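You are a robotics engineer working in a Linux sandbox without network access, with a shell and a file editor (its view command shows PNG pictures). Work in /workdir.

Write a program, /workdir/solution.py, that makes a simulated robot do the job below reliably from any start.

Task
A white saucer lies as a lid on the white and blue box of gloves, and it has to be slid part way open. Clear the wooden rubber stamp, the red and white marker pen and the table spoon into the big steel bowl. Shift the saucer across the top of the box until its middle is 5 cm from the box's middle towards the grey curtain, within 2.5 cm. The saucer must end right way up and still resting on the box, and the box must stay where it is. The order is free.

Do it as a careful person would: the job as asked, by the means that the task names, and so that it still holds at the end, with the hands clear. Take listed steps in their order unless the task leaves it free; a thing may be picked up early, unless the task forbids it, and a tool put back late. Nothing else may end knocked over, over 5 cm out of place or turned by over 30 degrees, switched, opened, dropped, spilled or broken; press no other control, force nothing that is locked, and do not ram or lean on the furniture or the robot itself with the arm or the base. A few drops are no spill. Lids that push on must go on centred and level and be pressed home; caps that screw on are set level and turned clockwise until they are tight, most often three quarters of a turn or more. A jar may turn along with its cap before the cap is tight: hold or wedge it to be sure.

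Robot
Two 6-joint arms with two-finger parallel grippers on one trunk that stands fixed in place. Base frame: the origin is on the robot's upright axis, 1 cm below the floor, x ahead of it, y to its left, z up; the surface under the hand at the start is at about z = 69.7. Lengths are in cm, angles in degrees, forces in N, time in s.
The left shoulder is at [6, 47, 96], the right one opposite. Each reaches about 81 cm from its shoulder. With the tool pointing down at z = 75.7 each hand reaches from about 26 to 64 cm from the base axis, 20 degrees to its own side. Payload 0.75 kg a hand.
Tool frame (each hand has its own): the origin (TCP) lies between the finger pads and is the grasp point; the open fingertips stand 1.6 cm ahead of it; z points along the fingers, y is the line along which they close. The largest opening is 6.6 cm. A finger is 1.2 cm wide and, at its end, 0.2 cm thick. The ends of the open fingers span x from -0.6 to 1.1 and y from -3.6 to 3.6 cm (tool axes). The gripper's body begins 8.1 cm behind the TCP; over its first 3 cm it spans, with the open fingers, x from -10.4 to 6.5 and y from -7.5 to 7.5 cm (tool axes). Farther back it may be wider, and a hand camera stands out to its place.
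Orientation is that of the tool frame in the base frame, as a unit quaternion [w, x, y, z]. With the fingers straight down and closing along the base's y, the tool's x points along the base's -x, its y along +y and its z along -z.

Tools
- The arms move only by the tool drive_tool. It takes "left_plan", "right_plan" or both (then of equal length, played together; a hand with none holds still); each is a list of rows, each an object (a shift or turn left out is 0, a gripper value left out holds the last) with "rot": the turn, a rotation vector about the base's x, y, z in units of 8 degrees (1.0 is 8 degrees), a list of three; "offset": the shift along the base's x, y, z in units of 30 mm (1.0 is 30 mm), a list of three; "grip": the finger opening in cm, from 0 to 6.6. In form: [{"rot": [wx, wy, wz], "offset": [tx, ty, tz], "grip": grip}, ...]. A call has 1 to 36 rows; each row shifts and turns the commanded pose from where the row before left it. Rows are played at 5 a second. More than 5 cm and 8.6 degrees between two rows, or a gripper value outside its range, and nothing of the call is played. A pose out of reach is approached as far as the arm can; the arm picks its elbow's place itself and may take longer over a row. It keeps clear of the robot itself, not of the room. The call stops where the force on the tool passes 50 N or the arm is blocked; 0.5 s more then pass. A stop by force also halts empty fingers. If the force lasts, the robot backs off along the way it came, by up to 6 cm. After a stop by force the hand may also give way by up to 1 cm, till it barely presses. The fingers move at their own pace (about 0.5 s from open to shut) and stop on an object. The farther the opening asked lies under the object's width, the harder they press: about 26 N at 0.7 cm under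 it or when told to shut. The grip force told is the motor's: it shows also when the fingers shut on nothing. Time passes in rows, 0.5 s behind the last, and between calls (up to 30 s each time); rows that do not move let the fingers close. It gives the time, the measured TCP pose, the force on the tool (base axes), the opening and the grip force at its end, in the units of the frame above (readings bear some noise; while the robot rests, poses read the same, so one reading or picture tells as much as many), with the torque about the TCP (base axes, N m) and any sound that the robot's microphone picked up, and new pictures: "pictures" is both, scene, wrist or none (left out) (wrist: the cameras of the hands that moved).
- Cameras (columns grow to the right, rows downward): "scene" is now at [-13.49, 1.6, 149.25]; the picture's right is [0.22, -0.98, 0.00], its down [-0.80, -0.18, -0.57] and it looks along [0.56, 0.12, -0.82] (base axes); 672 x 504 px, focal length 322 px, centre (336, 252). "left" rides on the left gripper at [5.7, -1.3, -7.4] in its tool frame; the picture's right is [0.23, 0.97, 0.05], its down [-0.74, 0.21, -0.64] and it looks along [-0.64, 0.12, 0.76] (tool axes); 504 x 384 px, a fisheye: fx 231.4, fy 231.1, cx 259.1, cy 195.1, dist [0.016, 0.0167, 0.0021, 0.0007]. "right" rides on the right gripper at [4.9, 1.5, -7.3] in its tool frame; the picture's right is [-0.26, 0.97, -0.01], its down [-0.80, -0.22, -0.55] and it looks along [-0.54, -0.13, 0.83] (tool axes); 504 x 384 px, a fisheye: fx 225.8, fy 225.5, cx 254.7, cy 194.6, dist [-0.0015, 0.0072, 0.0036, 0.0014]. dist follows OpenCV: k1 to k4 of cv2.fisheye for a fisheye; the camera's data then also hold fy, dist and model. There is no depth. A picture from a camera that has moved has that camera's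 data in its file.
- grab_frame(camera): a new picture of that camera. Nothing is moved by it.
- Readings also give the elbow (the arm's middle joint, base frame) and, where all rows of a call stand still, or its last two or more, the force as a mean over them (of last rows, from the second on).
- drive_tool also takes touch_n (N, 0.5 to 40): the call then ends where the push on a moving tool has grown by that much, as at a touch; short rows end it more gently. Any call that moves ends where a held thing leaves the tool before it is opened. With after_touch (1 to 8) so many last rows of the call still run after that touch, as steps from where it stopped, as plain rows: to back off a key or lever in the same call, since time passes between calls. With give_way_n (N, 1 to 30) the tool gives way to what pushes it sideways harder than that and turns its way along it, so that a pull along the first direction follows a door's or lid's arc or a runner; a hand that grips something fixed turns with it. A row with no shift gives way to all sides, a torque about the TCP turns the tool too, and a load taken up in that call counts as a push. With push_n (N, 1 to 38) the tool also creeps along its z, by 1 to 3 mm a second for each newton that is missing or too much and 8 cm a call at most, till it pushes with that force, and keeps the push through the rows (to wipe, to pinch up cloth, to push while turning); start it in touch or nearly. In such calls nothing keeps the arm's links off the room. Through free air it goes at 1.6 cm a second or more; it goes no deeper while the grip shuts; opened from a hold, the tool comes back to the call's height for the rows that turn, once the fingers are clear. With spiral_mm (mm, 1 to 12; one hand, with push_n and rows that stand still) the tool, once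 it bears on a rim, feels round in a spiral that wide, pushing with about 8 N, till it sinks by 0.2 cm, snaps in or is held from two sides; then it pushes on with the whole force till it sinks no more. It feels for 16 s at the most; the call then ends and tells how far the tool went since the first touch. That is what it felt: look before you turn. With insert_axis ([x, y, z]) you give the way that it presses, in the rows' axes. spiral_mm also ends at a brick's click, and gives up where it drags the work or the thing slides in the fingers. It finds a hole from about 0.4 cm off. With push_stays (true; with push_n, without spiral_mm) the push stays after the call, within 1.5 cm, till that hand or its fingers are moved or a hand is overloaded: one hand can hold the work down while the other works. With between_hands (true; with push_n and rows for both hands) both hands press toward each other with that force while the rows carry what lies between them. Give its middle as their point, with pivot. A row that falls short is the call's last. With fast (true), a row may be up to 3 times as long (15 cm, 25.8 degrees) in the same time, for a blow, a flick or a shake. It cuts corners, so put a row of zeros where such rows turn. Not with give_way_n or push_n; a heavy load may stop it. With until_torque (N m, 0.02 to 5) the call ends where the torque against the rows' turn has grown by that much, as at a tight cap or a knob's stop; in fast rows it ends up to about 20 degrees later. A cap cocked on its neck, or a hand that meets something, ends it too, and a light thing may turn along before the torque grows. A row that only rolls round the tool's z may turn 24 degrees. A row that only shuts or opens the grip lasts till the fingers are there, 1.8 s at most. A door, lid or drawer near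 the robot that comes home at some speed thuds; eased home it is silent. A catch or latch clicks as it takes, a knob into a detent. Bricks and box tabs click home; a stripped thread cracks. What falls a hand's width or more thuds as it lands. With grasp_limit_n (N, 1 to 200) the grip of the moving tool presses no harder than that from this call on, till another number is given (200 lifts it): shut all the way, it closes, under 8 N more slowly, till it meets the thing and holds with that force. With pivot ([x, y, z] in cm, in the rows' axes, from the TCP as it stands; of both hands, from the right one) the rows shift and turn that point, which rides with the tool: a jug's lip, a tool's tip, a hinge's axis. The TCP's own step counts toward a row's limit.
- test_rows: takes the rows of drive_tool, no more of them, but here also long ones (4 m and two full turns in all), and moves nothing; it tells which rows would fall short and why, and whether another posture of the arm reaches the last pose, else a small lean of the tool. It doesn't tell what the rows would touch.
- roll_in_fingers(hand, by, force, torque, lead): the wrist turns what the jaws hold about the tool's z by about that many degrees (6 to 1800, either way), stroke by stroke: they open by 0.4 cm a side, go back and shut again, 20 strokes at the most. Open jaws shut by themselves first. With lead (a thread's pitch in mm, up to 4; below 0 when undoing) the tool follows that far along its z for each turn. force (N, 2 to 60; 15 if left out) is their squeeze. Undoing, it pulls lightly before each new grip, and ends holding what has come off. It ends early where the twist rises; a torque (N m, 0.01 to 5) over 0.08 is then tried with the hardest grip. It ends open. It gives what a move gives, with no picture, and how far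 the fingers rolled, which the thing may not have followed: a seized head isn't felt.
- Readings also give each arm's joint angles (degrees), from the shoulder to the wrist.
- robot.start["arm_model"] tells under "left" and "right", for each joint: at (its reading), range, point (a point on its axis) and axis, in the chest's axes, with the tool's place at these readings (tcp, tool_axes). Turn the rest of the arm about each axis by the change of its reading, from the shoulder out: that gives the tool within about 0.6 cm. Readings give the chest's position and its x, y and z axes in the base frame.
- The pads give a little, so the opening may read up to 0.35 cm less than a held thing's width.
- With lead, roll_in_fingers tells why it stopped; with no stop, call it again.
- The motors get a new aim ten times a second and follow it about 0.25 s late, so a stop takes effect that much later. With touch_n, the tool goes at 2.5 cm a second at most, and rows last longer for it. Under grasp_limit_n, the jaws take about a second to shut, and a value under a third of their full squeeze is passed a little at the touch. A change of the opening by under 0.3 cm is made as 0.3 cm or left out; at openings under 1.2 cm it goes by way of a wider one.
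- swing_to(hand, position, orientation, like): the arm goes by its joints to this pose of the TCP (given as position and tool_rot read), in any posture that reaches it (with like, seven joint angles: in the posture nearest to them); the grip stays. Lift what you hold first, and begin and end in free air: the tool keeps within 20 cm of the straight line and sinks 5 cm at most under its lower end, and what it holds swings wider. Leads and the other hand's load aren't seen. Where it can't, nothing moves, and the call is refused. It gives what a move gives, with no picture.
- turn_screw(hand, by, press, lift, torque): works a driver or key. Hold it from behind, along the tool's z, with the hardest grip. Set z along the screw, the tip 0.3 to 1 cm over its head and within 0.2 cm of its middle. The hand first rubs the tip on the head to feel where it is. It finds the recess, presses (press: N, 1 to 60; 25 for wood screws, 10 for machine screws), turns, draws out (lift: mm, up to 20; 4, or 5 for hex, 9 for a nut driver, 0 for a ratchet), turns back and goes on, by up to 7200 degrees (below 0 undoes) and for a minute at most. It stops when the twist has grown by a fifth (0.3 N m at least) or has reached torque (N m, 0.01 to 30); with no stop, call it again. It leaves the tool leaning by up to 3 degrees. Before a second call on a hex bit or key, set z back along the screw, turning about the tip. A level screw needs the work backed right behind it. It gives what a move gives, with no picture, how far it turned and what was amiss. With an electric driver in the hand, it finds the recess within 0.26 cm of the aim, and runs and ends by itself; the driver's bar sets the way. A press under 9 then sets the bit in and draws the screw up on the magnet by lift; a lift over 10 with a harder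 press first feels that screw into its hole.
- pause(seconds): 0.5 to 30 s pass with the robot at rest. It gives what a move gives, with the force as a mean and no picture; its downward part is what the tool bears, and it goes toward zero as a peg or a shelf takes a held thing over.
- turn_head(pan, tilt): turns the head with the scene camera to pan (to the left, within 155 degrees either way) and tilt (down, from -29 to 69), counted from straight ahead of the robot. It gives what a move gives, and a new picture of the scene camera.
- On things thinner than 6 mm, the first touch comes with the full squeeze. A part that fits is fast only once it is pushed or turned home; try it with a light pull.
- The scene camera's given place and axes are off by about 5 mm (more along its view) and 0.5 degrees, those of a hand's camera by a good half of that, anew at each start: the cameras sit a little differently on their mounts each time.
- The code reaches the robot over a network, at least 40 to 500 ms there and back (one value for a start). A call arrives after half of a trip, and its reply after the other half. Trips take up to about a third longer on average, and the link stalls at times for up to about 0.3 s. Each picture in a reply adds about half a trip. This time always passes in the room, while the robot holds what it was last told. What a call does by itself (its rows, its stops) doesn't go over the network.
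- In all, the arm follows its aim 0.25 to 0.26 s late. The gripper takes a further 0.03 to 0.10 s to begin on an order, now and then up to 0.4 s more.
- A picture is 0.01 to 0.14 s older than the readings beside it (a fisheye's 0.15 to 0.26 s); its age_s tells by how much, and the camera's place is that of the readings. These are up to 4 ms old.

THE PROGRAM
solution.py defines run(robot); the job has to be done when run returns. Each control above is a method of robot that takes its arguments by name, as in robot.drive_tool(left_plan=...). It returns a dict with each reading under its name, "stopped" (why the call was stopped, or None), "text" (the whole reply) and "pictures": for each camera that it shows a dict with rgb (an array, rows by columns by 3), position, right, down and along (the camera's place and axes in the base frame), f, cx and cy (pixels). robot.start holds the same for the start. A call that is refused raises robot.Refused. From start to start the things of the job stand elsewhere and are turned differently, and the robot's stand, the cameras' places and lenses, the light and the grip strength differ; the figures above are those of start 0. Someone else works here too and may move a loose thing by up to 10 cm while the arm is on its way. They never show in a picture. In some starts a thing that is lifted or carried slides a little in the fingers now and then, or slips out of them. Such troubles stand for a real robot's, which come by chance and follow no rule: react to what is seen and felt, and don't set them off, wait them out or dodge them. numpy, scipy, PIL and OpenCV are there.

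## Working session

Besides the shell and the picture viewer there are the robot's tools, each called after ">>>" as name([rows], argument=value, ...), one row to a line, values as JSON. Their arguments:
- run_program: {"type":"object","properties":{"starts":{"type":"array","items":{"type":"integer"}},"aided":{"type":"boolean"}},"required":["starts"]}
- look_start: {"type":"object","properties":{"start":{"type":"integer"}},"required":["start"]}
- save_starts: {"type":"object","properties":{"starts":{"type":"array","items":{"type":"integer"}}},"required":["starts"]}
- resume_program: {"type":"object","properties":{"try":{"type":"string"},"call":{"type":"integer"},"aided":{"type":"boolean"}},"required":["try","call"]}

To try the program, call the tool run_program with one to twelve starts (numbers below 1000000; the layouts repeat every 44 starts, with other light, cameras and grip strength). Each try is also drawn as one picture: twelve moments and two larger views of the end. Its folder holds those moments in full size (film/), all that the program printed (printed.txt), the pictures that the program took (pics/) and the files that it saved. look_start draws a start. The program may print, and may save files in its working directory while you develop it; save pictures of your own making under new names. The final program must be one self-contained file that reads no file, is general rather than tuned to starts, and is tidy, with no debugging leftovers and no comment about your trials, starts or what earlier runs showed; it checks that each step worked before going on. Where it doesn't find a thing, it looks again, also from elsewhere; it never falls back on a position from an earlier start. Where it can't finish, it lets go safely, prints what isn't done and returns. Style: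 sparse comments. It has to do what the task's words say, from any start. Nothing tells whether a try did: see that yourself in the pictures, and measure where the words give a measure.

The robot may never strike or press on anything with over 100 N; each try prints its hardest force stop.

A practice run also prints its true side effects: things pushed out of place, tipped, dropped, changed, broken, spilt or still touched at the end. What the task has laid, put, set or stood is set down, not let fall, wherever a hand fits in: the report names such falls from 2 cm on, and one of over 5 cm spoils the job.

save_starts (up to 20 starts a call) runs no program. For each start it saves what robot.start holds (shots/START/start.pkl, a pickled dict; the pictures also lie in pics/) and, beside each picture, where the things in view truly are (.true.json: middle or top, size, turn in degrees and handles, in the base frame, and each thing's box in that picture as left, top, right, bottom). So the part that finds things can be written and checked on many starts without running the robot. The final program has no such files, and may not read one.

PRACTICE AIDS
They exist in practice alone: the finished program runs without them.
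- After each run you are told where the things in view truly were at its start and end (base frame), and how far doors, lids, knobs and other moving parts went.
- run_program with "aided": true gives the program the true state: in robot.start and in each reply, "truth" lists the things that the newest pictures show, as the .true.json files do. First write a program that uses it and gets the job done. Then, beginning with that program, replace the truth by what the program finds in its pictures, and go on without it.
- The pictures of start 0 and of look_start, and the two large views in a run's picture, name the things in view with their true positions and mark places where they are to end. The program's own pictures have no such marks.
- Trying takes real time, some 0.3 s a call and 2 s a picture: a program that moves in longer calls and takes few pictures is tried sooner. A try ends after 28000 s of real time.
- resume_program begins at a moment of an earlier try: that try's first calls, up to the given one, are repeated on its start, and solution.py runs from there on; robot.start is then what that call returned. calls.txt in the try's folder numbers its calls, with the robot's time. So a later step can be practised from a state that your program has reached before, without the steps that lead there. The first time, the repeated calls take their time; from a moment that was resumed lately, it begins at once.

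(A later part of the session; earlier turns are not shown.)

>>> run_program(starts=[221,222,224,226,227,229,231,232,234,235,236,237], aided=true)

```text
start 221: the program ran to its end; ended at 508 s after 248 calls; force stops 0; side effects: none; picture: runs/039_start221/film.png
truly, at the start (base frame, cm): rubber stamp middle [40.8, 1.3, 86.8], turned 0.0 degrees; mixing bowl top [38.5, 23.9, 75.5], turned 0.0 degrees; marker pen middle [49.7, 2.4, 83.0], turned 90.0 degrees; spoon middle [31.9, 2.2, 82.9], turned -90.0 degrees; saucer middle [40.8, 2.3, 83.0], turned 0.0 degrees; box of nitrile gloves middle [40.8, 2.3, 78.6], turned 0.0 degrees; mixed cracker bag middle [43.9, -23.0, 94.9], turned -109.0 degrees; mixed cracker bag middle [48.3, -22.9, 95.5], turned -172.0 degrees; mixed cracker bag middle [43.1, -23.7, 88.9], turned -122.0 degrees; mixed cracker bag middle [51.1, -18.3, 92.6], turned -166.0 degrees; mixed cracker bag middle [42.0, -30.0, 92.5], turned -76.0 degrees; mixed cracker bag middle [45.0, -26.1, 89.8], turned -78.0 degrees; mixed cracker bag middle [48.3, -29.1, 95.0], turned -94.0 degrees; steel mixing bowl middle [38.5, 23.9, 81.7], turned 0.0 degrees; mixed cracker bag middle [48.8, -19.1, 86.3], turned -141.0 degrees; mixed cracker bag middle [48.3, -32.6, 95.9], turned 153.0 degrees
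truly, at the end (base frame, cm): rubber stamp middle [40.1, 23.6, 79.6], turned 55.0 degrees; marker pen middle [38.1, 24.9, 77.7], turned 57.0 degrees; spoon middle [37.6, 24.3, 80.3], turned 30.0 degrees; saucer middle [46.5, 1.6, 83.0], turned -10.0 degrees; box of nitrile gloves middle [42.5, 2.3, 78.6], turned -2.0 degrees; mixed cracker bag middle [42.0, -30.0, 92.5], turned -76.0 degrees; mixed cracker bag middle [48.3, -32.6, 95.9], turned 153.0 degrees; mixed cracker bag middle [48.3, -29.1, 95.0], turned -94.0 degrees; mixed cracker bag middle [46.9, -36.4, 91.2], turned -40.0 degrees; mixed cracker bag middle [43.9, -23.0, 94.9], turned -109.0 degrees; mixed cracker bag middle [53.7, -37.5, 94.0], turned 60.0 degrees; mixed cracker bag middle [45.0, -26.1, 89.8], turned -78.0 degrees; mixed cracker bag middle [53.4, -31.3, 94.7], turned 4.0 degrees; mixed cracker bag middle [43.2, -31.4, 85.7], turned -83.0 degrees; mixed cracker bag middle [48.3, -22.9, 95.5], turned -172.0 degrees; mixed cracker bag middle [43.1, -23.7, 88.9], turned -122.0 degrees
truly, parts that move: sealer arm turns from -22 (shut) to 0 (open) degrees: -22 at the start, -22 to -22 on the way, -22 at the end; sealer timer dial turns from -120 (shut) to 120 (open) degrees: -85.7 at the start, -85.7 to -85.7 on the way, -85.7 at the end

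start 222: the program ran to its end; ended at 635 s after 312 calls; force stops 0; side effects: none; picture: runs/039_start222/film.png
truly, at the start (base frame, cm): rubber stamp middle [49.9, -13.1, 84.7], turned -3.0 degrees; mixing bowl top [46.4, 13.3, 73.6], turned -13.0 degrees; marker pen middle [58.7, -12.6, 80.9], turned 87.0 degrees; spoon middle [41.2, -11.7, 80.8], turned 87.0 degrees; saucer middle [50.0, -12.2, 80.9], turned -3.0 degrees; box of nitrile gloves middle [50.0, -12.2, 76.6], turned -3.0 degrees; mixed cracker bag middle [50.5, -33.1, 92.6], turned -112.0 degrees; mixed cracker bag middle [54.9, -33.4, 93.2], turned -174.0 degrees; mixed cracker bag middle [49.7, -33.8, 86.7], turned -126.0 degrees; mixed cracker bag middle [48.3, -39.9, 90.3], turned -79.0 degrees; mixed cracker bag middle [57.8, -29.0, 90.4], turned -169.0 degrees; mixed cracker bag middle [51.4, -36.3, 87.6], turned -81.0 degrees; mixed cracker bag middle [54.5, -39.3, 92.8], turned -98.0 degrees; mixed cracker bag middle [54.2, -42.7, 93.6], turned 149.0 degrees; mixed cracker bag middle [55.6, -29.7, 84.2], turned -144.0 degrees; mixed cracker bag middle [61.2, -33.3, 90.8], turned 14.0 degrees
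truly, at the end (base frame, cm): rubber stamp middle [49.7, 14.4, 77.6], turned 103.0 degrees; mixing bowl top [46.4, 13.6, 73.6], turned -13.0 degrees; marker pen middle [44.6, 12.6, 75.8], turned 81.0 degrees; spoon middle [47.7, 13.2, 78.2], turned 99.0 degrees; saucer middle [55.4, -12.6, 80.9], turned -5.0 degrees; box of nitrile gloves middle [50.0, -12.1, 76.6], turned -3.0 degrees; mixed cracker bag middle [48.3, -39.9, 90.3], turned -79.0 degrees; mixed cracker bag middle [50.5, -33.1, 92.6], turned -112.0 degrees; mixed cracker bag middle [54.2, -42.7, 93.6], turned 149.0 degrees; mixed cracker bag middle [54.5, -39.3, 92.8], turned -98.0 degrees; mixed cracker bag middle [54.9, -33.4, 93.2], turned -174.0 degrees; mixed cracker bag middle [51.4, -36.3, 87.6], turned -81.0 degrees; mixed cracker bag middle [52.6, -46.4, 89.0], turned -43.0 degrees; mixed cracker bag middle [49.7, -33.8, 86.7], turned -126.0 degrees; mixed cracker bag middle [49.4, -41.3, 83.6], turned -86.0 degrees; mixed cracker bag middle [59.3, -41.8, 92.4], turned 0.0 degrees
truly, parts that move: sealer arm turns from -22 (shut) to 0 (open) degrees: -22 at the start, -22 to -22 on the way, -22 at the end; sealer timer dial turns from -120 (shut) to 120 (open) degrees: -85.7 at the start, -85.7 to -85.7 on the way, -85.7 at the end

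start 224: the program ran to its end; ended at 490 s after 269 calls; force stops 0; side effects: none; picture: runs/039_start224/film.png
truly, at the start (base frame, cm): rubber stamp middle [51.7, -5.6, 85.6], turned -5.0 degrees; mixing bowl top [46.2, 18.3, 74.6], turned -3.0 degrees; marker pen middle [60.4, -5.4, 81.9], turned 85.0 degrees; spoon middle [42.5, -4.4, 81.8], turned -85.0 degrees; saucer middle [51.7, -4.6, 81.9], turned -5.0 degrees; box of nitrile gloves middle [51.7, -4.6, 77.6], turned -5.0 degrees; mixed cracker bag middle [48.1, -28.1, 93.5], turned -115.0 degrees; mixed cracker bag middle [52.5, -28.6, 94.1], turned -176.0 degrees; mixed cracker bag middle [47.2, -28.7, 87.7], turned -128.0 degrees; mixed cracker bag middle [45.6, -34.8, 91.2], turned -81.0 degrees; steel mixing bowl middle [46.2, 18.3, 80.6], turned -3.0 degrees; mixed cracker bag middle [55.5, -24.2, 91.3], turned -172.0 degrees; mixed cracker bag middle [48.8, -31.3, 88.5], turned -83.0 degrees; mixed cracker bag middle [51.6, -34.4, 93.5], turned -96.0 degrees; mixed cracker bag middle [51.5, -37.8, 94.4], turned 149.0 degrees; mixed cracker bag middle [53.2, -24.8, 85.2], turned -147.0 degrees
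truly, at the end (base frame, cm): rubber stamp middle [49.0, 18.7, 78.6], turned 69.0 degrees; mixing bowl top [46.4, 18.2, 74.6], turned -5.0 degrees; marker pen middle [44.2, 18.3, 76.8], turned 51.0 degrees; spoon middle [46.2, 20.6, 79.2], turned -85.0 degrees; saucer middle [56.4, -5.6, 81.9], turned -10.0 degrees; box of nitrile gloves middle [51.9, -4.8, 77.6], turned -5.0 degrees; mixed cracker bag middle [45.6, -34.8, 91.2], turned -81.0 degrees; mixed cracker bag middle [51.5, -37.8, 94.4], turned 149.0 degrees; mixed cracker bag middle [51.6, -34.4, 93.5], turned -96.0 degrees; mixed cracker bag middle [48.1, -28.1, 93.5], turned -115.0 degrees; mixed cracker bag middle [49.7, -41.4, 89.9], turned -45.0 degrees; mixed cracker bag middle [48.8, -31.3, 88.5], turned -83.0 degrees; mixed cracker bag middle [52.5, -28.6, 94.1], turned -176.0 degrees; mixed cracker bag middle [56.2, -43.1, 92.7], turned 55.0 degrees; mixed cracker bag middle [47.2, -28.7, 87.7], turned -128.0 degrees; mixed cracker bag middle [46.7, -36.2, 84.5], turned -88.0 degrees
truly, parts that move: sealer timer dial turns from -120 (shut) to 120 (open) degrees: -85.7 at the start, -85.7 to -85.7 on the way, -85.7 at the end; sealer arm turns from -22 (shut) to 0 (open) degrees: -22 at the start, -22 to -22 on the way, -22 at the end

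start 226: the program ran to its end; ended at 685 s after 320 calls; force stops 0; side effects: none; picture: runs/039_start226/film.png
truly, at the start (base frame, cm): rubber stamp middle [51.1, -15.1, 79.5], turned 0.0 degrees; mixing bowl top [46.2, 13.1, 69.2], turned 15.0 degrees; marker pen middle [59.3, -14.6, 76.0], turned 90.0 degrees; spoon middle [42.5, -13.9, 75.9], turned -91.0 degrees; saucer middle [51.1, -14.5, 76.0], turned 0.0 degrees; box of nitrile gloves middle [51.1, -14.5, 72.0], turned 0.0 degrees; mixed cracker bag middle [51.7, -30.5, 86.9], turned -109.0 degrees; mixed cracker bag middle [55.8, -30.6, 87.4], turned -171.0 degrees; mixed cracker bag middle [49.9, -36.9, 84.8], turned -77.0 degrees; mixed cracker bag middle [55.6, -36.2, 87.0], turned -94.0 degrees; mixed cracker bag middle [55.6, -39.3, 87.8], turned 153.0 degrees; steel mixing bowl middle [46.2, 13.1, 74.8], turned 15.0 degrees; mixed cracker bag middle [51.0, -31.2, 81.4], turned -123.0 degrees; mixed cracker bag middle [52.7, -33.4, 82.3], turned -79.0 degrees; mixed cracker bag middle [58.3, -26.3, 84.9], turned -167.0 degrees; mixed cracker bag middle [62.4, -33.5, 89.9], turned 6.0 degrees
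truly, at the end (base frame, cm): rubber stamp middle [48.5, 12.2, 73.0], turned -55.0 degrees; mixing bowl top [46.4, 13.1, 69.2], turned 16.0 degrees; marker pen middle [43.7, 13.0, 71.5], turned -118.0 degrees; spoon middle [48.2, 15.0, 73.5], turned -121.0 degrees; saucer middle [56.0, -14.5, 76.0], turned 1.0 degrees; box of nitrile gloves middle [51.2, -14.5, 72.0], turned 0.0 degrees; mixed cracker bag middle [49.9, -36.9, 84.8], turned -77.0 degrees; mixed cracker bag middle [55.6, -39.3, 87.8], turned 153.0 degrees; mixed cracker bag middle [51.7, -30.5, 86.9], turned -109.0 degrees; mixed cracker bag middle [55.6, -36.2, 87.0], turned -94.0 degrees; mixed cracker bag middle [54.3, -42.8, 83.5], turned -40.0 degrees; mixed cracker bag middle [55.8, -30.6, 87.5], turned -171.0 degrees; mixed cracker bag middle [52.7, -33.4, 82.3], turned -79.0 degrees; mixed cracker bag middle [51.0, -31.2, 81.4], turned -123.0 degrees; mixed cracker bag middle [60.3, -38.2, 86.7], turned 3.0 degrees; mixed cracker bag middle [60.5, -43.9, 86.2], turned 61.0 degrees
truly, parts that move: sealer timer dial turns from -120 (shut) to 120 (open) degrees: -85.7 at the start, -85.7 to -85.7 on the way, -85.7 at the end; sealer arm turns from -22 (shut) to 0 (open) degrees: -22 at the start, -22 to -22 on the way, -22 at the end

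start 227: the program ran to its end; ended at 563 s after 253 calls; force stops 0; side effects: none; picture: runs/039_start227/film.png
truly, at the start (base frame, cm): rubber stamp middle [40.9, -11.6, 85.7], turned -5.0 degrees; mixing bowl top [44.8, 11.7, 74.6], turned -7.0 degrees; marker pen middle [49.7, -11.5, 81.9], turned 85.0 degrees; spoon middle [31.8, -10.8, 81.8], turned -96.0 degrees; saucer middle [40.9, -10.8, 81.9], turned -5.0 degrees; box of nitrile gloves middle [40.9, -10.8, 77.6], turned -5.0 degrees; mixed cracker bag middle [45.3, -34.5, 93.6], turned -114.0 degrees; mixed cracker bag middle [49.6, -35.0, 94.2], turned -177.0 degrees; mixed cracker bag middle [52.8, -30.7, 91.3], turned -171.0 degrees; mixed cracker bag middle [44.5, -35.2, 87.7], turned -128.0 degrees; mixed cracker bag middle [49.0, -40.9, 93.7], turned -98.0 degrees; mixed cracker bag middle [42.9, -41.3, 91.3], turned -81.0 degrees; mixed cracker bag middle [46.2, -37.8, 88.6], turned -83.0 degrees; mixed cracker bag middle [48.8, -44.3, 94.6], turned 149.0 degrees; mixed cracker bag middle [56.0, -35.1, 91.8], turned 13.0 degrees; mixed cracker bag middle [50.5, -31.3, 85.2], turned -146.0 degrees
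truly, at the end (base frame, cm): rubber stamp middle [47.5, 10.9, 78.6], turned 94.0 degrees; mixing bowl top [44.8, 11.7, 74.6], turned -7.0 degrees; marker pen middle [45.2, 11.5, 76.6], turned -86.0 degrees; spoon middle [47.1, 13.4, 79.2], turned -147.0 degrees; saucer middle [46.1, -11.5, 81.9], turned -11.0 degrees; box of nitrile gloves middle [41.0, -10.8, 77.6], turned -5.0 degrees; mixed cracker bag middle [42.9, -41.3, 91.3], turned -81.0 degrees; mixed cracker bag middle [45.3, -34.5, 93.6], turned -114.0 degrees; mixed cracker bag middle [48.8, -44.3, 94.6], turned 149.0 degrees; mixed cracker bag middle [49.0, -40.9, 93.7], turned -98.0 degrees; mixed cracker bag middle [49.6, -35.0, 94.2], turned -177.0 degrees; mixed cracker bag middle [46.2, -37.8, 88.6], turned -83.0 degrees; mixed cracker bag middle [49.9, -40.5, 91.6], turned 148.0 degrees; mixed cracker bag middle [47.1, -48.0, 90.0], turned -45.0 degrees; mixed cracker bag middle [44.5, -35.2, 87.7], turned -128.0 degrees; mixed cracker bag middle [53.9, -43.5, 93.4], turned -1.0 degrees
truly, parts that move: sealer arm turns from -22 (shut) to 0 (open) degrees: -22 at the start, -22 to -22 on the way, -22 at the end; sealer timer dial turns from -120 (shut) to 120 (open) degrees: -85.7 at the start, -85.7 to -85.7 on the way, -85.7 at the end

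start 229: the program ran to its end; ended at 516 s after 262 calls; force stops 0; side effects: none; picture: runs/039_start229/film.png
truly, at the start (base frame, cm): rubber stamp middle [33.6, -13.7, 85.6], turned 0.0 degrees; mixing bowl top [46.9, 14.9, 74.6], turned -10.0 degrees; marker pen middle [42.4, -13.0, 81.9], turned 90.0 degrees; spoon middle [24.8, -13.0, 81.8], turned -90.0 degrees; saucer middle [33.6, -13.0, 81.9], turned 0.0 degrees; box of nitrile gloves middle [33.6, -13.0, 77.6], turned 0.0 degrees; mixed cracker bag middle [52.4, -31.8, 93.6], turned -110.0 degrees; steel mixing bowl middle [46.9, 14.9, 80.6], turned -10.0 degrees; mixed cracker bag middle [56.7, -31.9, 94.2], turned -172.0 degrees; mixed cracker bag middle [50.4, -38.7, 91.3], turned -76.0 degrees; mixed cracker bag middle [51.5, -32.5, 87.7], turned -123.0 degrees; mixed cracker bag middle [56.7, -37.9, 93.8], turned -96.0 degrees; mixed cracker bag middle [53.4, -35.0, 88.6], turned -79.0 degrees; mixed cracker bag middle [59.4, -27.3, 91.4], turned -167.0 degrees; mixed cracker bag middle [56.6, -41.3, 94.6], turned 152.0 degrees; mixed cracker bag middle [57.2, -28.0, 85.2], turned -142.0 degrees
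truly, at the end (base frame, cm): rubber stamp middle [48.7, 15.0, 78.6], turned -116.0 degrees; mixing bowl top [47.0, 15.5, 74.6], turned -10.0 degrees; marker pen middle [44.6, 16.1, 76.8], turned 42.0 degrees; spoon middle [46.9, 17.8, 79.3], turned -116.0 degrees; saucer middle [38.1, -12.6, 81.9], turned 3.0 degrees; box of nitrile gloves middle [33.6, -13.0, 77.6], turned 0.0 degrees; mixed cracker bag middle [50.4, -38.7, 91.3], turned -76.0 degrees; mixed cracker bag middle [52.4, -31.8, 93.6], turned -110.0 degrees; mixed cracker bag middle [56.6, -41.3, 94.6], turned 152.0 degrees; mixed cracker bag middle [56.7, -37.9, 93.8], turned -96.0 degrees; mixed cracker bag middle [53.4, -35.0, 88.6], turned -79.0 degrees; mixed cracker bag middle [51.5, -32.5, 87.7], turned -123.0 degrees; mixed cracker bag middle [55.1, -45.0, 90.0], turned -40.0 degrees; mixed cracker bag middle [56.7, -31.9, 94.2], turned -172.0 degrees; mixed cracker bag middle [51.6, -40.1, 84.5], turned -83.0 degrees; mixed cracker bag middle [61.6, -40.0, 93.4], turned 4.0 degrees
truly, parts that move: sealer timer dial turns from -120 (shut) to 120 (open) degrees: -85.7 at the start, -85.7 to -85.7 on the way, -85.7 at the end; sealer arm turns from -22 (shut) to 0 (open) degrees: -22 at the start, -22 to -22 on the way, -22 at the end

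start 231: the program ran to its end; ended at 641 s after 286 calls; force stops 0; side effects: none; picture: runs/039_start231/film.png
truly, at the start (base frame, cm): rubber stamp middle [45.4, -8.0, 87.1], turned -4.0 degrees; mixing bowl top [43.9, 14.2, 75.9], turned 1.0 degrees; marker pen middle [54.2, -7.6, 83.3], turned 86.0 degrees; spoon middle [36.0, -7.1, 83.2], turned -80.0 degrees; saucer middle [45.4, -7.1, 83.3], turned -4.0 degrees; box of nitrile gloves middle [45.4, -7.1, 78.9], turned -4.0 degrees; steel mixing bowl middle [43.9, 14.2, 82.0], turned 1.0 degrees; mixed cracker bag middle [45.0, -31.5, 95.0], turned -113.0 degrees; mixed cracker bag middle [49.4, -31.9, 95.6], turned -175.0 degrees; mixed cracker bag middle [52.4, -27.4, 92.8], turned -170.0 degrees; mixed cracker bag middle [44.2, -32.1, 89.1], turned -126.0 degrees; mixed cracker bag middle [42.6, -38.3, 92.7], turned -80.0 degrees; mixed cracker bag middle [45.9, -34.7, 90.0], turned -82.0 degrees; mixed cracker bag middle [48.9, -37.9, 95.2], turned -98.0 degrees; mixed cracker bag middle [50.1, -28.1, 86.6], turned -145.0 degrees; mixed cracker bag middle [49.6, -37.4, 93.0], turned 149.0 degrees
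truly, at the end (base frame, cm): rubber stamp middle [47.4, 14.5, 79.9], turned 96.0 degrees; mixing bowl top [43.9, 14.1, 75.9], turned 1.0 degrees; marker pen middle [41.6, 13.4, 78.1], turned 75.0 degrees; spoon middle [44.6, 16.9, 80.5], turned -97.0 degrees; saucer middle [50.9, -7.7, 83.3], turned -4.0 degrees; box of nitrile gloves middle [46.5, -7.2, 78.9], turned -3.0 degrees; mixed cracker bag middle [42.7, -38.3, 92.7], turned -80.0 degrees; mixed cracker bag middle [48.7, -41.3, 96.0], turned 149.0 degrees; mixed cracker bag middle [45.0, -31.5, 95.0], turned -112.0 degrees; mixed cracker bag middle [48.9, -37.9, 95.1], turned -98.0 degrees; mixed cracker bag middle [47.0, -44.9, 91.4], turned -44.0 degrees; mixed cracker bag middle [49.4, -31.9, 95.6], turned -175.0 degrees; mixed cracker bag middle [45.9, -34.7, 90.0], turned -82.0 degrees; mixed cracker bag middle [49.6, -37.4, 93.0], turned 149.0 degrees; mixed cracker bag middle [44.2, -32.2, 89.1], turned -126.0 degrees; mixed cracker bag middle [53.8, -40.3, 94.8], turned 1.0 degrees
truly, parts that move: sealer arm turns from -22 (shut) to 0 (open) degrees: -22 at the start, -22 to -22 on the way, -22 at the end; sealer timer dial turns from -120 (shut) to 120 (open) degrees: -85.7 at the start, -85.7 to -85.7 on the way, -85.7 at the end

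start 232: the program ran to its end; ended at 424 s after 230 calls; force stops 0; side effects: none; picture: runs/039_start232/film.png
truly, at the start (base frame, cm): rubber stamp middle [43.7, -16.0, 78.1], turned -4.0 degrees; mixing bowl top [33.9, 14.3, 68.1], turned -96.0 degrees; marker pen middle [51.6, -15.8, 74.8], turned 86.0 degrees; spoon middle [35.9, -14.7, 74.7], turned 86.0 degrees; saucer middle [43.8, -15.3, 74.8], turned -4.0 degrees; box of nitrile gloves middle [43.8, -15.3, 70.8], turned -4.0 degrees; mixed cracker bag middle [45.9, -30.8, 85.3], turned -114.0 degrees; mixed cracker bag middle [49.8, -31.2, 85.8], turned -175.0 degrees; mixed cracker bag middle [49.1, -36.5, 85.3], turned -96.0 degrees; mixed cracker bag middle [49.0, -39.6, 86.2], turned 150.0 degrees; mixed cracker bag middle [43.7, -36.9, 83.2], turned -81.0 degrees; mixed cracker bag middle [56.1, -34.4, 88.1], turned 2.0 degrees; mixed cracker bag middle [52.6, -27.2, 83.2], turned -171.0 degrees; mixed cracker bag middle [45.1, -31.4, 80.0], turned -127.0 degrees; mixed cracker bag middle [46.6, -33.7, 80.8], turned -83.0 degrees; mixed cracker bag middle [55.6, -31.2, 83.7], turned 13.0 degrees
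truly, at the end (base frame, cm): rubber stamp middle [34.9, 14.7, 71.8], turned 27.0 degrees; mixing bowl top [33.5, 14.6, 68.1], turned -90.0 degrees; marker pen middle [32.9, 14.0, 70.6], turned 119.0 degrees; spoon middle [34.7, 11.6, 73.1], turned 166.0 degrees; saucer middle [49.0, -15.5, 74.8], turned -8.0 degrees; box of nitrile gloves middle [44.3, -15.0, 70.8], turned -5.0 degrees; mixed cracker bag middle [49.0, -39.6, 86.2], turned 150.0 degrees; mixed cracker bag middle [43.7, -36.9, 83.2], turned -81.0 degrees; mixed cracker bag middle [49.1, -36.5, 85.3], turned -96.0 degrees; mixed cracker bag middle [45.9, -30.8, 85.3], turned -114.0 degrees; mixed cracker bag middle [49.8, -31.2, 85.8], turned -175.0 degrees; mixed cracker bag middle [47.5, -42.9, 82.0], turned -44.0 degrees; mixed cracker bag middle [50.0, -36.1, 83.5], turned 148.0 degrees; mixed cracker bag middle [46.6, -33.7, 80.8], turned -83.0 degrees; mixed cracker bag middle [53.7, -38.8, 85.1], turned 0.0 degrees; mixed cracker bag middle [53.5, -44.3, 84.5], turned 57.0 degrees
truly, parts that move: sealer timer dial turns from -120 (shut) to 120 (open) degrees: -85.7 at the start, -85.7 to -85.7 on the way, -85.7 at the end; sealer arm turns from -22 (shut) to 0 (open) degrees: -22 at the start, -22 to -22 on the way, -22 at the end

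start 234: the program ran to its end; ended at 402 s after 202 calls; force stops 0; side effects: none; picture: runs/039_start234/film.png
truly, at the start (base frame, cm): rubber stamp middle [39.0, -0.3, 79.1], turned 4.0 degrees; mixing bowl top [39.0, 19.9, 68.7], turned 15.0 degrees; marker pen middle [47.1, 1.0, 75.6], turned 94.0 degrees; spoon middle [30.8, 0.0, 75.5], turned -86.0 degrees; saucer middle [38.9, 0.5, 75.6], turned 4.0 degrees; box of nitrile gloves middle [38.9, 0.5, 71.5], turned 4.0 degrees; mixed cracker bag middle [45.6, -21.8, 86.5], turned -106.0 degrees; mixed cracker bag middle [49.8, -21.7, 87.0], turned -167.0 degrees; mixed cracker bag middle [52.0, -17.2, 84.4], turned -164.0 degrees; mixed cracker bag middle [44.9, -22.5, 81.0], turned -119.0 degrees; mixed cracker bag middle [49.9, -27.2, 86.6], turned -90.0 degrees; mixed cracker bag middle [44.3, -28.4, 84.3], turned -73.0 degrees; mixed cracker bag middle [46.8, -24.7, 81.8], turned -75.0 degrees; mixed cracker bag middle [50.2, -30.4, 87.3], turned 156.0 degrees; mixed cracker bag middle [56.6, -24.1, 89.4], turned 9.0 degrees; mixed cracker bag middle [55.6, -20.9, 84.8], turned 21.0 degrees
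truly, at the end (base frame, cm): rubber stamp middle [39.4, 18.6, 72.5], turned 28.0 degrees; mixing bowl top [38.4, 19.9, 68.7], turned 14.0 degrees; marker pen middle [37.2, 20.4, 70.7], turned -154.0 degrees; spoon middle [37.8, 20.9, 73.1], turned -21.0 degrees; saucer middle [44.7, 0.6, 75.6], turned -5.0 degrees; box of nitrile gloves middle [39.4, 0.2, 71.5], turned 3.0 degrees; mixed cracker bag middle [50.2, -30.4, 87.3], turned 156.0 degrees; mixed cracker bag middle [44.3, -28.4, 84.3], turned -73.0 degrees; mixed cracker bag middle [49.9, -27.2, 86.6], turned -90.0 degrees; mixed cracker bag middle [49.0, -33.9, 83.1], turned -36.0 degrees; mixed cracker bag middle [45.6, -21.8, 86.5], turned -106.0 degrees; mixed cracker bag middle [55.3, -34.6, 85.7], turned 64.0 degrees; mixed cracker bag middle [54.8, -28.9, 86.3], turned 7.0 degrees; mixed cracker bag middle [49.8, -21.7, 87.0], turned -167.0 degrees; mixed cracker bag middle [46.8, -24.7, 81.8], turned -75.0 degrees; mixed cracker bag middle [56.6, -24.1, 89.4], turned 9.0 degrees
truly, parts that move: sealer arm turns from -22 (shut) to 0 (open) degrees: -22 at the start, -22 to -22 on the way, -22 at the end; sealer timer dial turns from -120 (shut) to 120 (open) degrees: -85.7 at the start, -85.7 to -85.7 on the way, -85.7 at the end

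start 235: the program ran to its end; ended at 619 s after 304 calls; force stops 0; side effects: none; picture: runs/039_start235/film.png
truly, at the start (base frame, cm): rubber stamp middle [53.8, -8.3, 85.2], turned -4.0 degrees; mixing bowl top [44.6, 17.7, 74.0], turned -18.0 degrees; marker pen middle [62.7, -8.0, 81.4], turned 86.0 degrees; spoon middle [45.2, -7.3, 81.3], turned -91.0 degrees; saucer middle [53.9, -7.4, 81.4], turned -4.0 degrees; box of nitrile gloves middle [53.9, -7.4, 77.0], turned -4.0 degrees; steel mixing bowl middle [44.6, 17.7, 80.1], turned -18.0 degrees; mixed cracker bag middle [49.2, -42.7, 89.5], turned -44.0 degrees; mixed cracker bag middle [55.8, -44.3, 92.2], turned 56.0 degrees; mixed cracker bag middle [50.9, -39.0, 94.1], turned 148.0 degrees; empty zip bag middle [55.4, -62.2, 73.7], its own corners [[55.4, -68.0, 73.7], [60.8, -64.5, 73.9], [55.5, -56.6, 73.8], [50.2, -60.1, 73.6]], 100% lying open; empty zip bag middle [54.8, -60.5, 73.8], its own corners [[56.1, -66.2, 73.8], [60.6, -61.6, 73.8], [53.8, -55.0, 73.8], [49.3, -59.6, 73.7]], 100% lying open; mixed cracker bag middle [50.7, -43.2, 84.2], turned -28.0 degrees; mixed cracker bag middle [44.9, -36.0, 90.8], turned -81.0 degrees; empty zip bag middle [54.8, -58.5, 73.9], its own corners [[60.2, -56.2, 73.8], [54.8, -52.6, 73.9], [49.6, -60.6, 73.7], [54.9, -64.1, 73.9]], 100% lying open; empty zip bag middle [52.7, -54.7, 74.0], its own corners [[52.8, -48.8, 73.9], [47.4, -52.2, 73.9], [52.4, -60.3, 74.0], [57.8, -56.9, 74.0]], 100% lying open
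truly, at the end (base frame, cm): rubber stamp middle [46.4, 18.2, 78.1], turned -18.0 degrees; mixing bowl top [43.9, 18.0, 74.0], turned -20.0 degrees; marker pen middle [41.9, 17.3, 76.2], turned 144.0 degrees; spoon middle [43.7, 18.5, 78.6], turned -48.0 degrees; saucer middle [59.0, -7.7, 81.4], turned 3.0 degrees; box of nitrile gloves middle [54.1, -7.3, 77.0], turned -4.0 degrees; mixed cracker bag middle [44.9, -36.0, 90.8], turned -81.0 degrees; mixed cracker bag middle [50.9, -39.0, 94.1], turned 148.0 degrees; mixed cracker bag middle [51.2, -35.6, 93.3], turned -100.0 degrees; mixed cracker bag middle [47.4, -29.3, 93.1], turned -114.0 degrees; mixed cracker bag middle [49.2, -42.7, 89.5], turned -44.0 degrees; mixed cracker bag middle [48.2, -32.5, 88.1], turned -83.0 degrees; mixed cracker bag middle [51.9, -35.2, 91.1], turned 148.0 degrees; mixed cracker bag middle [51.7, -29.7, 93.7], turned -176.0 degrees; mixed cracker bag middle [46.5, -29.9, 87.2], turned -127.0 degrees; mixed cracker bag middle [55.8, -44.3, 92.2], turned 56.0 degrees
truly, parts that move: sealer timer dial turns from -120 (shut) to 120 (open) degrees: -85.7 at the start, -85.7 to -85.7 on the way, -85.7 at the end; sealer arm turns from -22 (shut) to 0 (open) degrees: -22 at the start, -22 to -22 on the way, -22 at the end

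start 236: the program ran to its end; ended at 605 s after 292 calls; force stops 0; side effects: none; picture: runs/039_start236/film.png
truly, at the start (base frame, cm): rubber stamp middle [50.5, -8.3, 79.0], turned -3.0 degrees; mixing bowl top [48.4, 12.7, 68.9], turned 15.0 degrees; marker pen middle [58.5, -7.9, 75.6], turned 87.0 degrees; spoon middle [41.6, -6.9, 75.5], turned -94.0 degrees; saucer middle [50.6, -7.5, 75.6], turned -3.0 degrees; box of nitrile gloves middle [50.6, -7.5, 71.6], turned -3.0 degrees; steel mixing bowl middle [48.4, 12.7, 74.4], turned 15.0 degrees; mixed cracker bag middle [51.4, -30.2, 86.2], turned -112.0 degrees; mixed cracker bag middle [55.5, -30.5, 86.7], turned -173.0 degrees; mixed cracker bag middle [49.4, -36.4, 84.1], turned -79.0 degrees; mixed cracker bag middle [50.7, -30.8, 80.9], turned -125.0 degrees; mixed cracker bag middle [55.1, -35.8, 86.4], turned -97.0 degrees; mixed cracker bag middle [58.1, -26.4, 84.2], turned -170.0 degrees; mixed cracker bag middle [52.3, -33.1, 81.7], turned -81.0 degrees; mixed cracker bag middle [55.0, -39.0, 87.1], turned 149.0 degrees; sealer timer dial middle [53.5, 31.6, 70.7], turned to -85.7 degrees (shut -120.0, open 120.0)
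truly, at the end (base frame, cm): rubber stamp middle [49.4, 11.1, 72.6], turned -106.0 degrees; mixing bowl top [48.2, 12.5, 68.9], turned 18.0 degrees; marker pen middle [46.6, 10.7, 71.1], turned -67.0 degrees; spoon middle [47.6, 14.6, 73.2], turned -34.0 degrees; saucer middle [55.6, -7.2, 75.6], turned 0.0 degrees; box of nitrile gloves middle [50.8, -7.4, 71.6], turned -2.0 degrees; mixed cracker bag middle [49.4, -36.4, 84.1], turned -79.0 degrees; mixed cracker bag middle [55.0, -39.0, 87.1], turned 149.0 degrees; mixed cracker bag middle [51.4, -30.2, 86.2], turned -112.0 degrees; mixed cracker bag middle [55.1, -35.8, 86.4], turned -97.0 degrees; mixed cracker bag middle [53.4, -42.3, 82.9], turned -43.0 degrees; mixed cracker bag middle [55.5, -30.5, 86.7], turned -173.0 degrees; mixed cracker bag middle [52.3, -33.1, 81.7], turned -81.0 degrees; mixed cracker bag middle [50.7, -30.8, 80.9], turned -125.0 degrees; mixed cracker bag middle [59.5, -43.6, 85.4], turned 59.0 degrees; mixed cracker bag middle [59.5, -38.1, 86.0], turned 1.0 degrees
truly, parts that move: sealer timer dial turns from -120 (shut) to 120 (open) degrees: -85.7 at the start, -85.7 to -85.7 on the way, -85.7 at the end; sealer arm turns from -22 (shut) to 0 (open) degrees: -22 at the start, -22 to -22 on the way, -22 at the end

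start 237: the program ran to its end; ended at 536 s after 248 calls; force stops 0; side effects: none; picture: runs/039_start237/film.png
truly, at the start (base frame, cm): rubber stamp middle [32.2, -11.9, 80.1], turned 0.0 degrees; mixing bowl top [50.0, 10.0, 69.7], turned -102.0 degrees; marker pen middle [40.5, -11.1, 76.6], turned 90.0 degrees; spoon middle [23.4, -9.8, 76.4], turned -86.0 degrees; saucer middle [32.2, -11.0, 76.6], turned 0.0 degrees; box of nitrile gloves middle [32.2, -11.0, 72.5], turned 0.0 degrees; mixed cracker bag middle [47.4, -27.4, 87.6], turned -110.0 degrees; mixed cracker bag middle [51.7, -27.6, 88.2], turned -171.0 degrees; mixed cracker bag middle [45.6, -34.0, 85.4], turned -77.0 degrees; mixed cracker bag middle [51.3, -33.2, 87.7], turned -93.0 degrees; mixed cracker bag middle [51.3, -36.4, 88.6], turned 153.0 degrees; mixed cracker bag middle [46.7, -28.1, 82.1], turned -123.0 degrees; mixed cracker bag middle [54.2, -23.2, 85.6], turned -167.0 degrees; mixed cracker bag middle [48.4, -30.5, 82.9], turned -79.0 degrees; mixed cracker bag middle [58.3, -30.5, 90.7], turned 6.0 degrees; steel mixing bowl middle [50.0, 10.0, 75.4], turned -102.0 degrees
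truly, at the end (base frame, cm): rubber stamp middle [53.1, 8.7, 73.5], turned 45.0 degrees; mixing bowl top [50.7, 10.4, 69.7], turned -106.0 degrees; marker pen middle [50.5, 11.4, 71.8], turned 24.0 degrees; spoon middle [49.5, 9.9, 74.0], turned 12.0 degrees; saucer middle [36.8, -11.4, 76.6], turned -2.0 degrees; box of nitrile gloves middle [32.2, -11.1, 72.5], turned 1.0 degrees; mixed cracker bag middle [45.6, -34.0, 85.4], turned -77.0 degrees; mixed cracker bag middle [51.3, -36.4, 88.6], turned 153.0 degrees; mixed cracker bag middle [51.3, -33.2, 87.7], turned -93.0 degrees; mixed cracker bag middle [47.4, -27.4, 87.6], turned -110.0 degrees; mixed cracker bag middle [50.0, -39.9, 84.2], turned -41.0 degrees; mixed cracker bag middle [51.7, -27.6, 88.2], turned -171.0 degrees; mixed cracker bag middle [52.1, -32.7, 85.8], turned 152.0 degrees; mixed cracker bag middle [48.4, -30.5, 82.9], turned -79.0 degrees; mixed cracker bag middle [56.3, -41.1, 86.9], turned 60.0 degrees; mixed cracker bag middle [56.1, -35.3, 87.5], turned 2.0 degrees
truly, parts that move: sealer arm turns from -22 (shut) to 0 (open) degrees: -22 at the start, -22 to -22 on the way, -22 at the end; sealer timer dial turns from -120 (shut) to 120 (open) degrees: -85.7 at the start, -85.7 to -85.7 on the way, -85.7 at the end
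```

```bash
cd /workdir/dev; n=$(ls ../runs | tail -1 | cut -c1-3); python3 ev.py "$n*" | sed -E 's/(\| [0-9]+ way \[[^]]*\] )\1+/\1/g'
```

```text
== 039_start221 TRUE 1.10 75.1 | 24 plan stamp l  | 71 plan marker l | 107 *marker [1.3,0.0,-1.6] t37 | 112 plan spoon l  | 136 *spoon [-3.0,2.9,-6.9] t30 | 136 STOP stopped in row 5 (left hand): the held thing left the tool; the commanded pose is now the measu | 136 PRINT spoon: it is not in the fingers | 147 plan spoon l  | 156 PRINT spoon: something is in the way | 162 plan spoon l  | 175 *box [0.6,0.0,-0.1] t0 | 176 *box [1.1,0.0,0.1] t0 | 216 *spoon [-1.0,-2.1,-1.7] t5 | 217 *spoon [0.9,-1.9,-0.3] t14 | 221 way [5.73 -0.27] | 248 way [0.67 0.53] | 248 PRINT Done.
== 039_start222 TRUE 1.08 73.2 | 25 plan stamp r  | 56 plan stamp l  | 100 plan marker r | 142 plan marker l | 177 *marker [0.7,-0.3,-1.3] t24 | 182 plan spoon r  | 220 plan spoon l  | 277 *spoon [-0.6,-0.5,-1.5] t18 | 282 way [5.06 -0.26] | 312 way [-0.54 0.14] | 312 PRINT Done.
== 039_start224 TRUE 1.07 74.2 | 24 plan stamp r  | 51 plan stamp l  | 92 plan marker r | 127 plan marker l | 165 *marker [1.1,0.2,-2.3] t26 | 170 plan spoon l  | 234 *spoon [-0.4,0.9,-0.8] t24 | 239 way [5.06 -0.36] | 269 way [0.26 0.51] | 269 PRINT Done.
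== 039_start226 TRUE 1.00 68.8 | 24 plan stamp r  | 51 plan stamp l  | 95 plan marker r | 134 plan marker l | 170 *stamp [0.6,0.1,0.0] t1 | 170 *marker [0.8,0.0,-0.9] t14 | 175 plan spoon r  | 214 plan spoon l  | 232 *spoon [0.1,0.7,0.0] t17 | 232 STOP stopped in row 6 (left hand): the held thing left the tool; the commanded pose is now the measu | 232 PRINT spoon: it is not in the fingers | 236 plan spoon l  | 288 *spoon [0.2,1.3,-2.2] t31 | 293 way [5.14 0.11] | 320 way [0.08 -0.03] | 320 PRINT Done.
== 039_start227 TRUE 1.08 74.2 | 23 plan stamp r  | 49 plan stamp l  | 90 plan marker r | 128 plan marker l | 166 *stamp [0.6,0.4,-0.1] t0 | 166 *marker [0.8,-0.1,-0.2] t31 | 167 *marker [3.2,0.5,-0.9] t166 | 171 plan spoon l  | 221 *spoon [1.5,1.7,-3.0] t32 | 226 way [4.98 -0.37] | 253 way [-0.36 0.29] | 253 PRINT Done.
== 039_start229 TRUE 1.08 74.1 | 24 plan stamp r  | 50 plan stamp l  | 92 plan marker r | 126 plan marker l | 167 plan spoon l  | 231 *marker [1.1,-1.7,-0.7] t57 | 236 way [4.93 0.01] | 262 way [0.2 -0.53] | 262 PRINT Done.
== 039_start231 TRUE 1.09 75.5 | 23 plan stamp r  | 50 plan stamp l  | 91 plan marker r | 111 *spoon [-3.0,-1.4,-2.5] t28 | 111 *box [0.4,0.0,0.0] t0 | 129 plan marker l | 169 *stamp [0.9,-0.1,0.0] t0 | 169 *marker [0.7,-0.2,-1.6] t50 | 170 *marker [1.0,0.1,-0.4] t54 | 176 plan spoon l  | 192 *box [0.3,0.0,0.0] t0 | 193 *spoon [0.6,-0.6,0.0] t30 | 195 *box [0.3,-0.1,0.0] t0 | 201 *spoon [0.4,1.2,0.5] t73 | 201 *saucer [0.6,-0.3,0.0] t0 | 202 *spoon [-3.4,-3.1,1.5] t89 | 203 *spoon [-0.2,-0.1,10.2] t88 | 205 *spoon [14.7,29.1,9.4] t101 | 208 *spoon [-1.3,-5.4,-12.4] t100 | 210 *spoon [0.0,-0.2,-1.3] t101 | 214 *spoon [-0.1,0.0,-0.7] t101 | 218 *spoon [0.2,0.0,-0.7] t101 | 222 *spoon [-0.1,0.1,-0.8] t101 | 226 *spoon [0.1,0.0,-0.6] t102 |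 232 *stamp [1.7,0.1,0.0] t0 | 232 *spoon [0.7,4.4,-5.3] t29 | 258 way [5.49 -0.25] | 286 way [0.43 0.08] | 286 PRINT Done.
== 039_start232 TRUE 0.98 67.8 | 24 plan stamp r  | 50 plan stamp l  | 90 plan marker r | 112 *spoon [0.6,0.2,-0.1] t3 | 112 *box [0.5,0.2,0.0] t0 | 132 *marker [1.4,3.0,-3.7] t147 | 132 *bowl [-0.7,0.0,0.3] t4 | 137 plan spoon r  | 197 *marker [1.1,1.0,0.1] t126 | 197 *spoon [1.3,1.9,-2.5] t32 | 202 way [5.46 -0.17] | 230 way [0.19 0.09] | 230 PRINT Done.
== 039_start234 TRUE 1.01 68.4 | 27 plan stamp l  | 69 plan marker l | 84 *box [0.2,-0.3,0.0] t0 | 86 *box [0.3,0.0,0.0] t0 | 107 *marker [1.6,0.3,-1.3] t14 | 108 *marker [0.8,-1.0,-0.2] t32 | 112 plan spoon l  | 162 *bowl [-0.6,0.0,0.0] t0 | 170 *spoon [-0.4,-0.5,-1.2] t12 | 175 way [5.53 0.23] | 202 way [-0.47 -0.24] | 202 PRINT Done.
== 039_start235 TRUE 1.08 73.6 | 25 plan stamp r  | 51 plan stamp l  | 94 plan marker r | 105 *saucer [0.1,-0.3,0.4] t9 | 110 *saucer [-0.3,0.1,-0.4] t0 | 129 plan marker l | 170 *bowl [-0.6,0.3,0.4] t5 | 173 *marker [0.4,-0.4,-1.7] t10 | 178 plan spoon r  | 215 plan spoon l  | 278 way [5.25 -0.18] | 304 way [-0.09 -0.04] | 304 PRINT Done.
== 039_start236 TRUE 0.99 68.5 | 22 plan stamp r  | 49 plan stamp l  | 90 plan marker r | 125 plan marker l | 169 plan spoon r  | 206 plan spoon l  | 258 *stamp [-0.6,-0.8,0.0] t0 | 258 *spoon [-1.3,1.0,-2.1] t18 | 263 way [5.14 -0.29] | 292 way [0.13 -0.48] | 292 PRINT Done.
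== 039_start237 TRUE 1.02 69.3 | 37 plan stamp l  | 69 *stamp [-0.3,0.3,-0.7] t0 | 74 plan marker r | 111 plan marker l | 151 *marker [1.2,-0.3,-1.7] t46 | 156 plan spoon l  | 211 *bowl [0.7,0.3,0.2] t4 | 216 *spoon [-1.7,-1.6,-1.6] t15 | 221 way [4.65 0.07] | 248 way [0.11 0.26] | 248 PRINT Done.
```

```bash
cd /workdir/dev; python3 tl.py 039_start231 91 112 | grep -v "step\|moved\|search\|update" | cut -c1-200; echo; python3 tl.py 039_start232 90 114 | grep -v "step\|search\|update" | cut -c1-200; echo; python3 tl.py 039_start221 146 178 | grep -v "step\|search\|update\|moved" | cut -c1-170
```

```text
91 grasps l [[46.4, 4.0]]
91 grasps r [[1.5, 3.4]]
91 plan marker r [ -4.  -31.   -3.6   1.3   0. ] 5.39
91 approach [-0.12  0.7   0.01]
93 far <marker 53.6,-6.9 z82.5 y82 s0.86 m0.86>
95 near <marker 54.2,-7.1 z82.5 y81 s0.90 m0.90> [ 52.69 -11.55  86.44] 3.68
107       TRUE saucer [45.0, -7.2, 83.3] yaw -5.0 tilt 0 [82.3, 84.2]
110 eased -0.01 4.40
110 down 0.01 [ 0.06 -0.04  0.01] [ 53.52 -11.44  82.57  81.    -1.86  -3.39]
111       TRUE spoon [33.0, -8.5, 80.7] yaw -44.0 tilt 28 [75.2, 86.2]
111       TRUE saucer [45.4, -7.2, 83.2] yaw -4.0 tilt 0 [82.3, 84.2]
111       TRUE box [45.8, -7.1, 78.9] yaw -3.0 tilt 0 [75.5, 82.3]
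111 grip 1.65 32.90 [ 0.02 -0.    0.01]
111 lift [-0.05  0.38]
112       TRUE marker [54.1, -7.1, 88.4] yaw 84.0 tilt 1 [87.3, 89.4]
112 lifted 1.63
112 relay [26.27 -3.08 76.13 87.65 -2.27 -1.23] 3.19

90 grasps l [[inf, inf]]
90 grasps r [[2.3, 14.8]]
90 plan marker r [ 4.3 12.5 -8.7  3.3  0. ] 11.90
90 approach [-0.07  1.42  0.47]
92 far <marker 51.2,-15.0 z74.2 y85 s0.77 m0.93>
94 near <marker 51.2,-15.4 z74.2 y81 s0.75 m0.93> [ 51.44 -11.43  77.98] 3.79
111 eased -0.02 -2.50
111 down 0.02 [0.36 0.26 0.02] [ 51.86 -11.2   74.34  81.    -4.67  -8.12]
112       TRUE spoon [36.5, -14.5, 74.6] yaw 85.0 tilt 3 [73.6, 75.6]
112       TRUE box [44.3, -15.1, 70.8] yaw -5.0 tilt 0 [67.8, 73.9]
112 grip 1.80 21.80 [ 0.24  0.28 -0.  ]
112 lift [-0.09  0.79]
113       TRUE marker [51.3, -15.5, 79.6] yaw 85.0 tilt 1 [78.6, 80.5]
113 lifted 1.80
113 bowl plan [-5.93 -1.32] [ 27.21  13.79  74.77 132.14   1.27 -24.89] 14.55 0.00
114       TRUE marker [38.8, 5.0, 89.6] yaw 136.0 tilt 15 [87.6, 91.6]

147 grasps l [[3.6, 6.5]]
147 grasps r [[3.8, 12.6]]
147 plan spoon l [-1.9 31.9  1.9 -5.6  0. ] 4.60
147 approach [ 0.02 -0.01  0.01]
149 far <spoon, handle down 27.0,4.5 z75.1 y-63 s0.77 m0.76>
151 near <spoon, handle down 27.4,5.3 z75.1 y-64 s0.70 m0.69> [25.79  6.03 83.83] 5.80
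156 PRINT spoon: something is in the way
160 approach [ 0.02 -0.01  0.01]
162 grasps l [[4.5, 6.5]]
162 grasps r [[4.6, 11.0]]
162 plan spoon l [-2.  -7.7  3.2 -7.2  0. ] 6.46
162 approach [ 0.02 -0.01  0.01]
164 far <spoon, handle down 26.9,4.4 z75.1 y-64 s0.75 m0.74>
166 near <spoon, handle down 27.7,5.0 z75.1 y-60 s0.72 m0.71> [25.72  6.05 83.8 ] 5.80
168 near <spoon, handle down 27.2,5.5 z75.1 y-65 s0.70 m0.69> [26.2   6.42 83.63] 5.80
175       TRUE box [41.4, 2.3, 78.5] yaw 0.0 tilt 0 [75.0, 82.1]
176       TRUE spoon [29.4, 5.5, 80.3] yaw -72.0 tilt 29 [74.6, 86.0]
176       TRUE saucer [41.7, 2.3, 83.0] yaw -1.0 tilt 0 [82.0, 83.9]
176       TRUE box [42.5, 2.3, 78.6] yaw -2.0 tilt 0 [75.1, 82.0]
176 grip 1.04 20.70 [ 1.38  0.84 -0.68]
176 lift [-0.82 -1.05]
177       TRUE spoon [28.5, 4.7, 84.8] yaw -72.0 tilt 29 [79.2, 90.5]
177 lifted 1.04
177 bowl plan [-3.91  3.26] [34.49 27.22 79.34 46.15  8.89 -5.04] 7.07 0.00
178       TRUE spoon [41.0, 23.1, 102.3] yaw 38.0 tilt 36 [95.7, 108.9]
```

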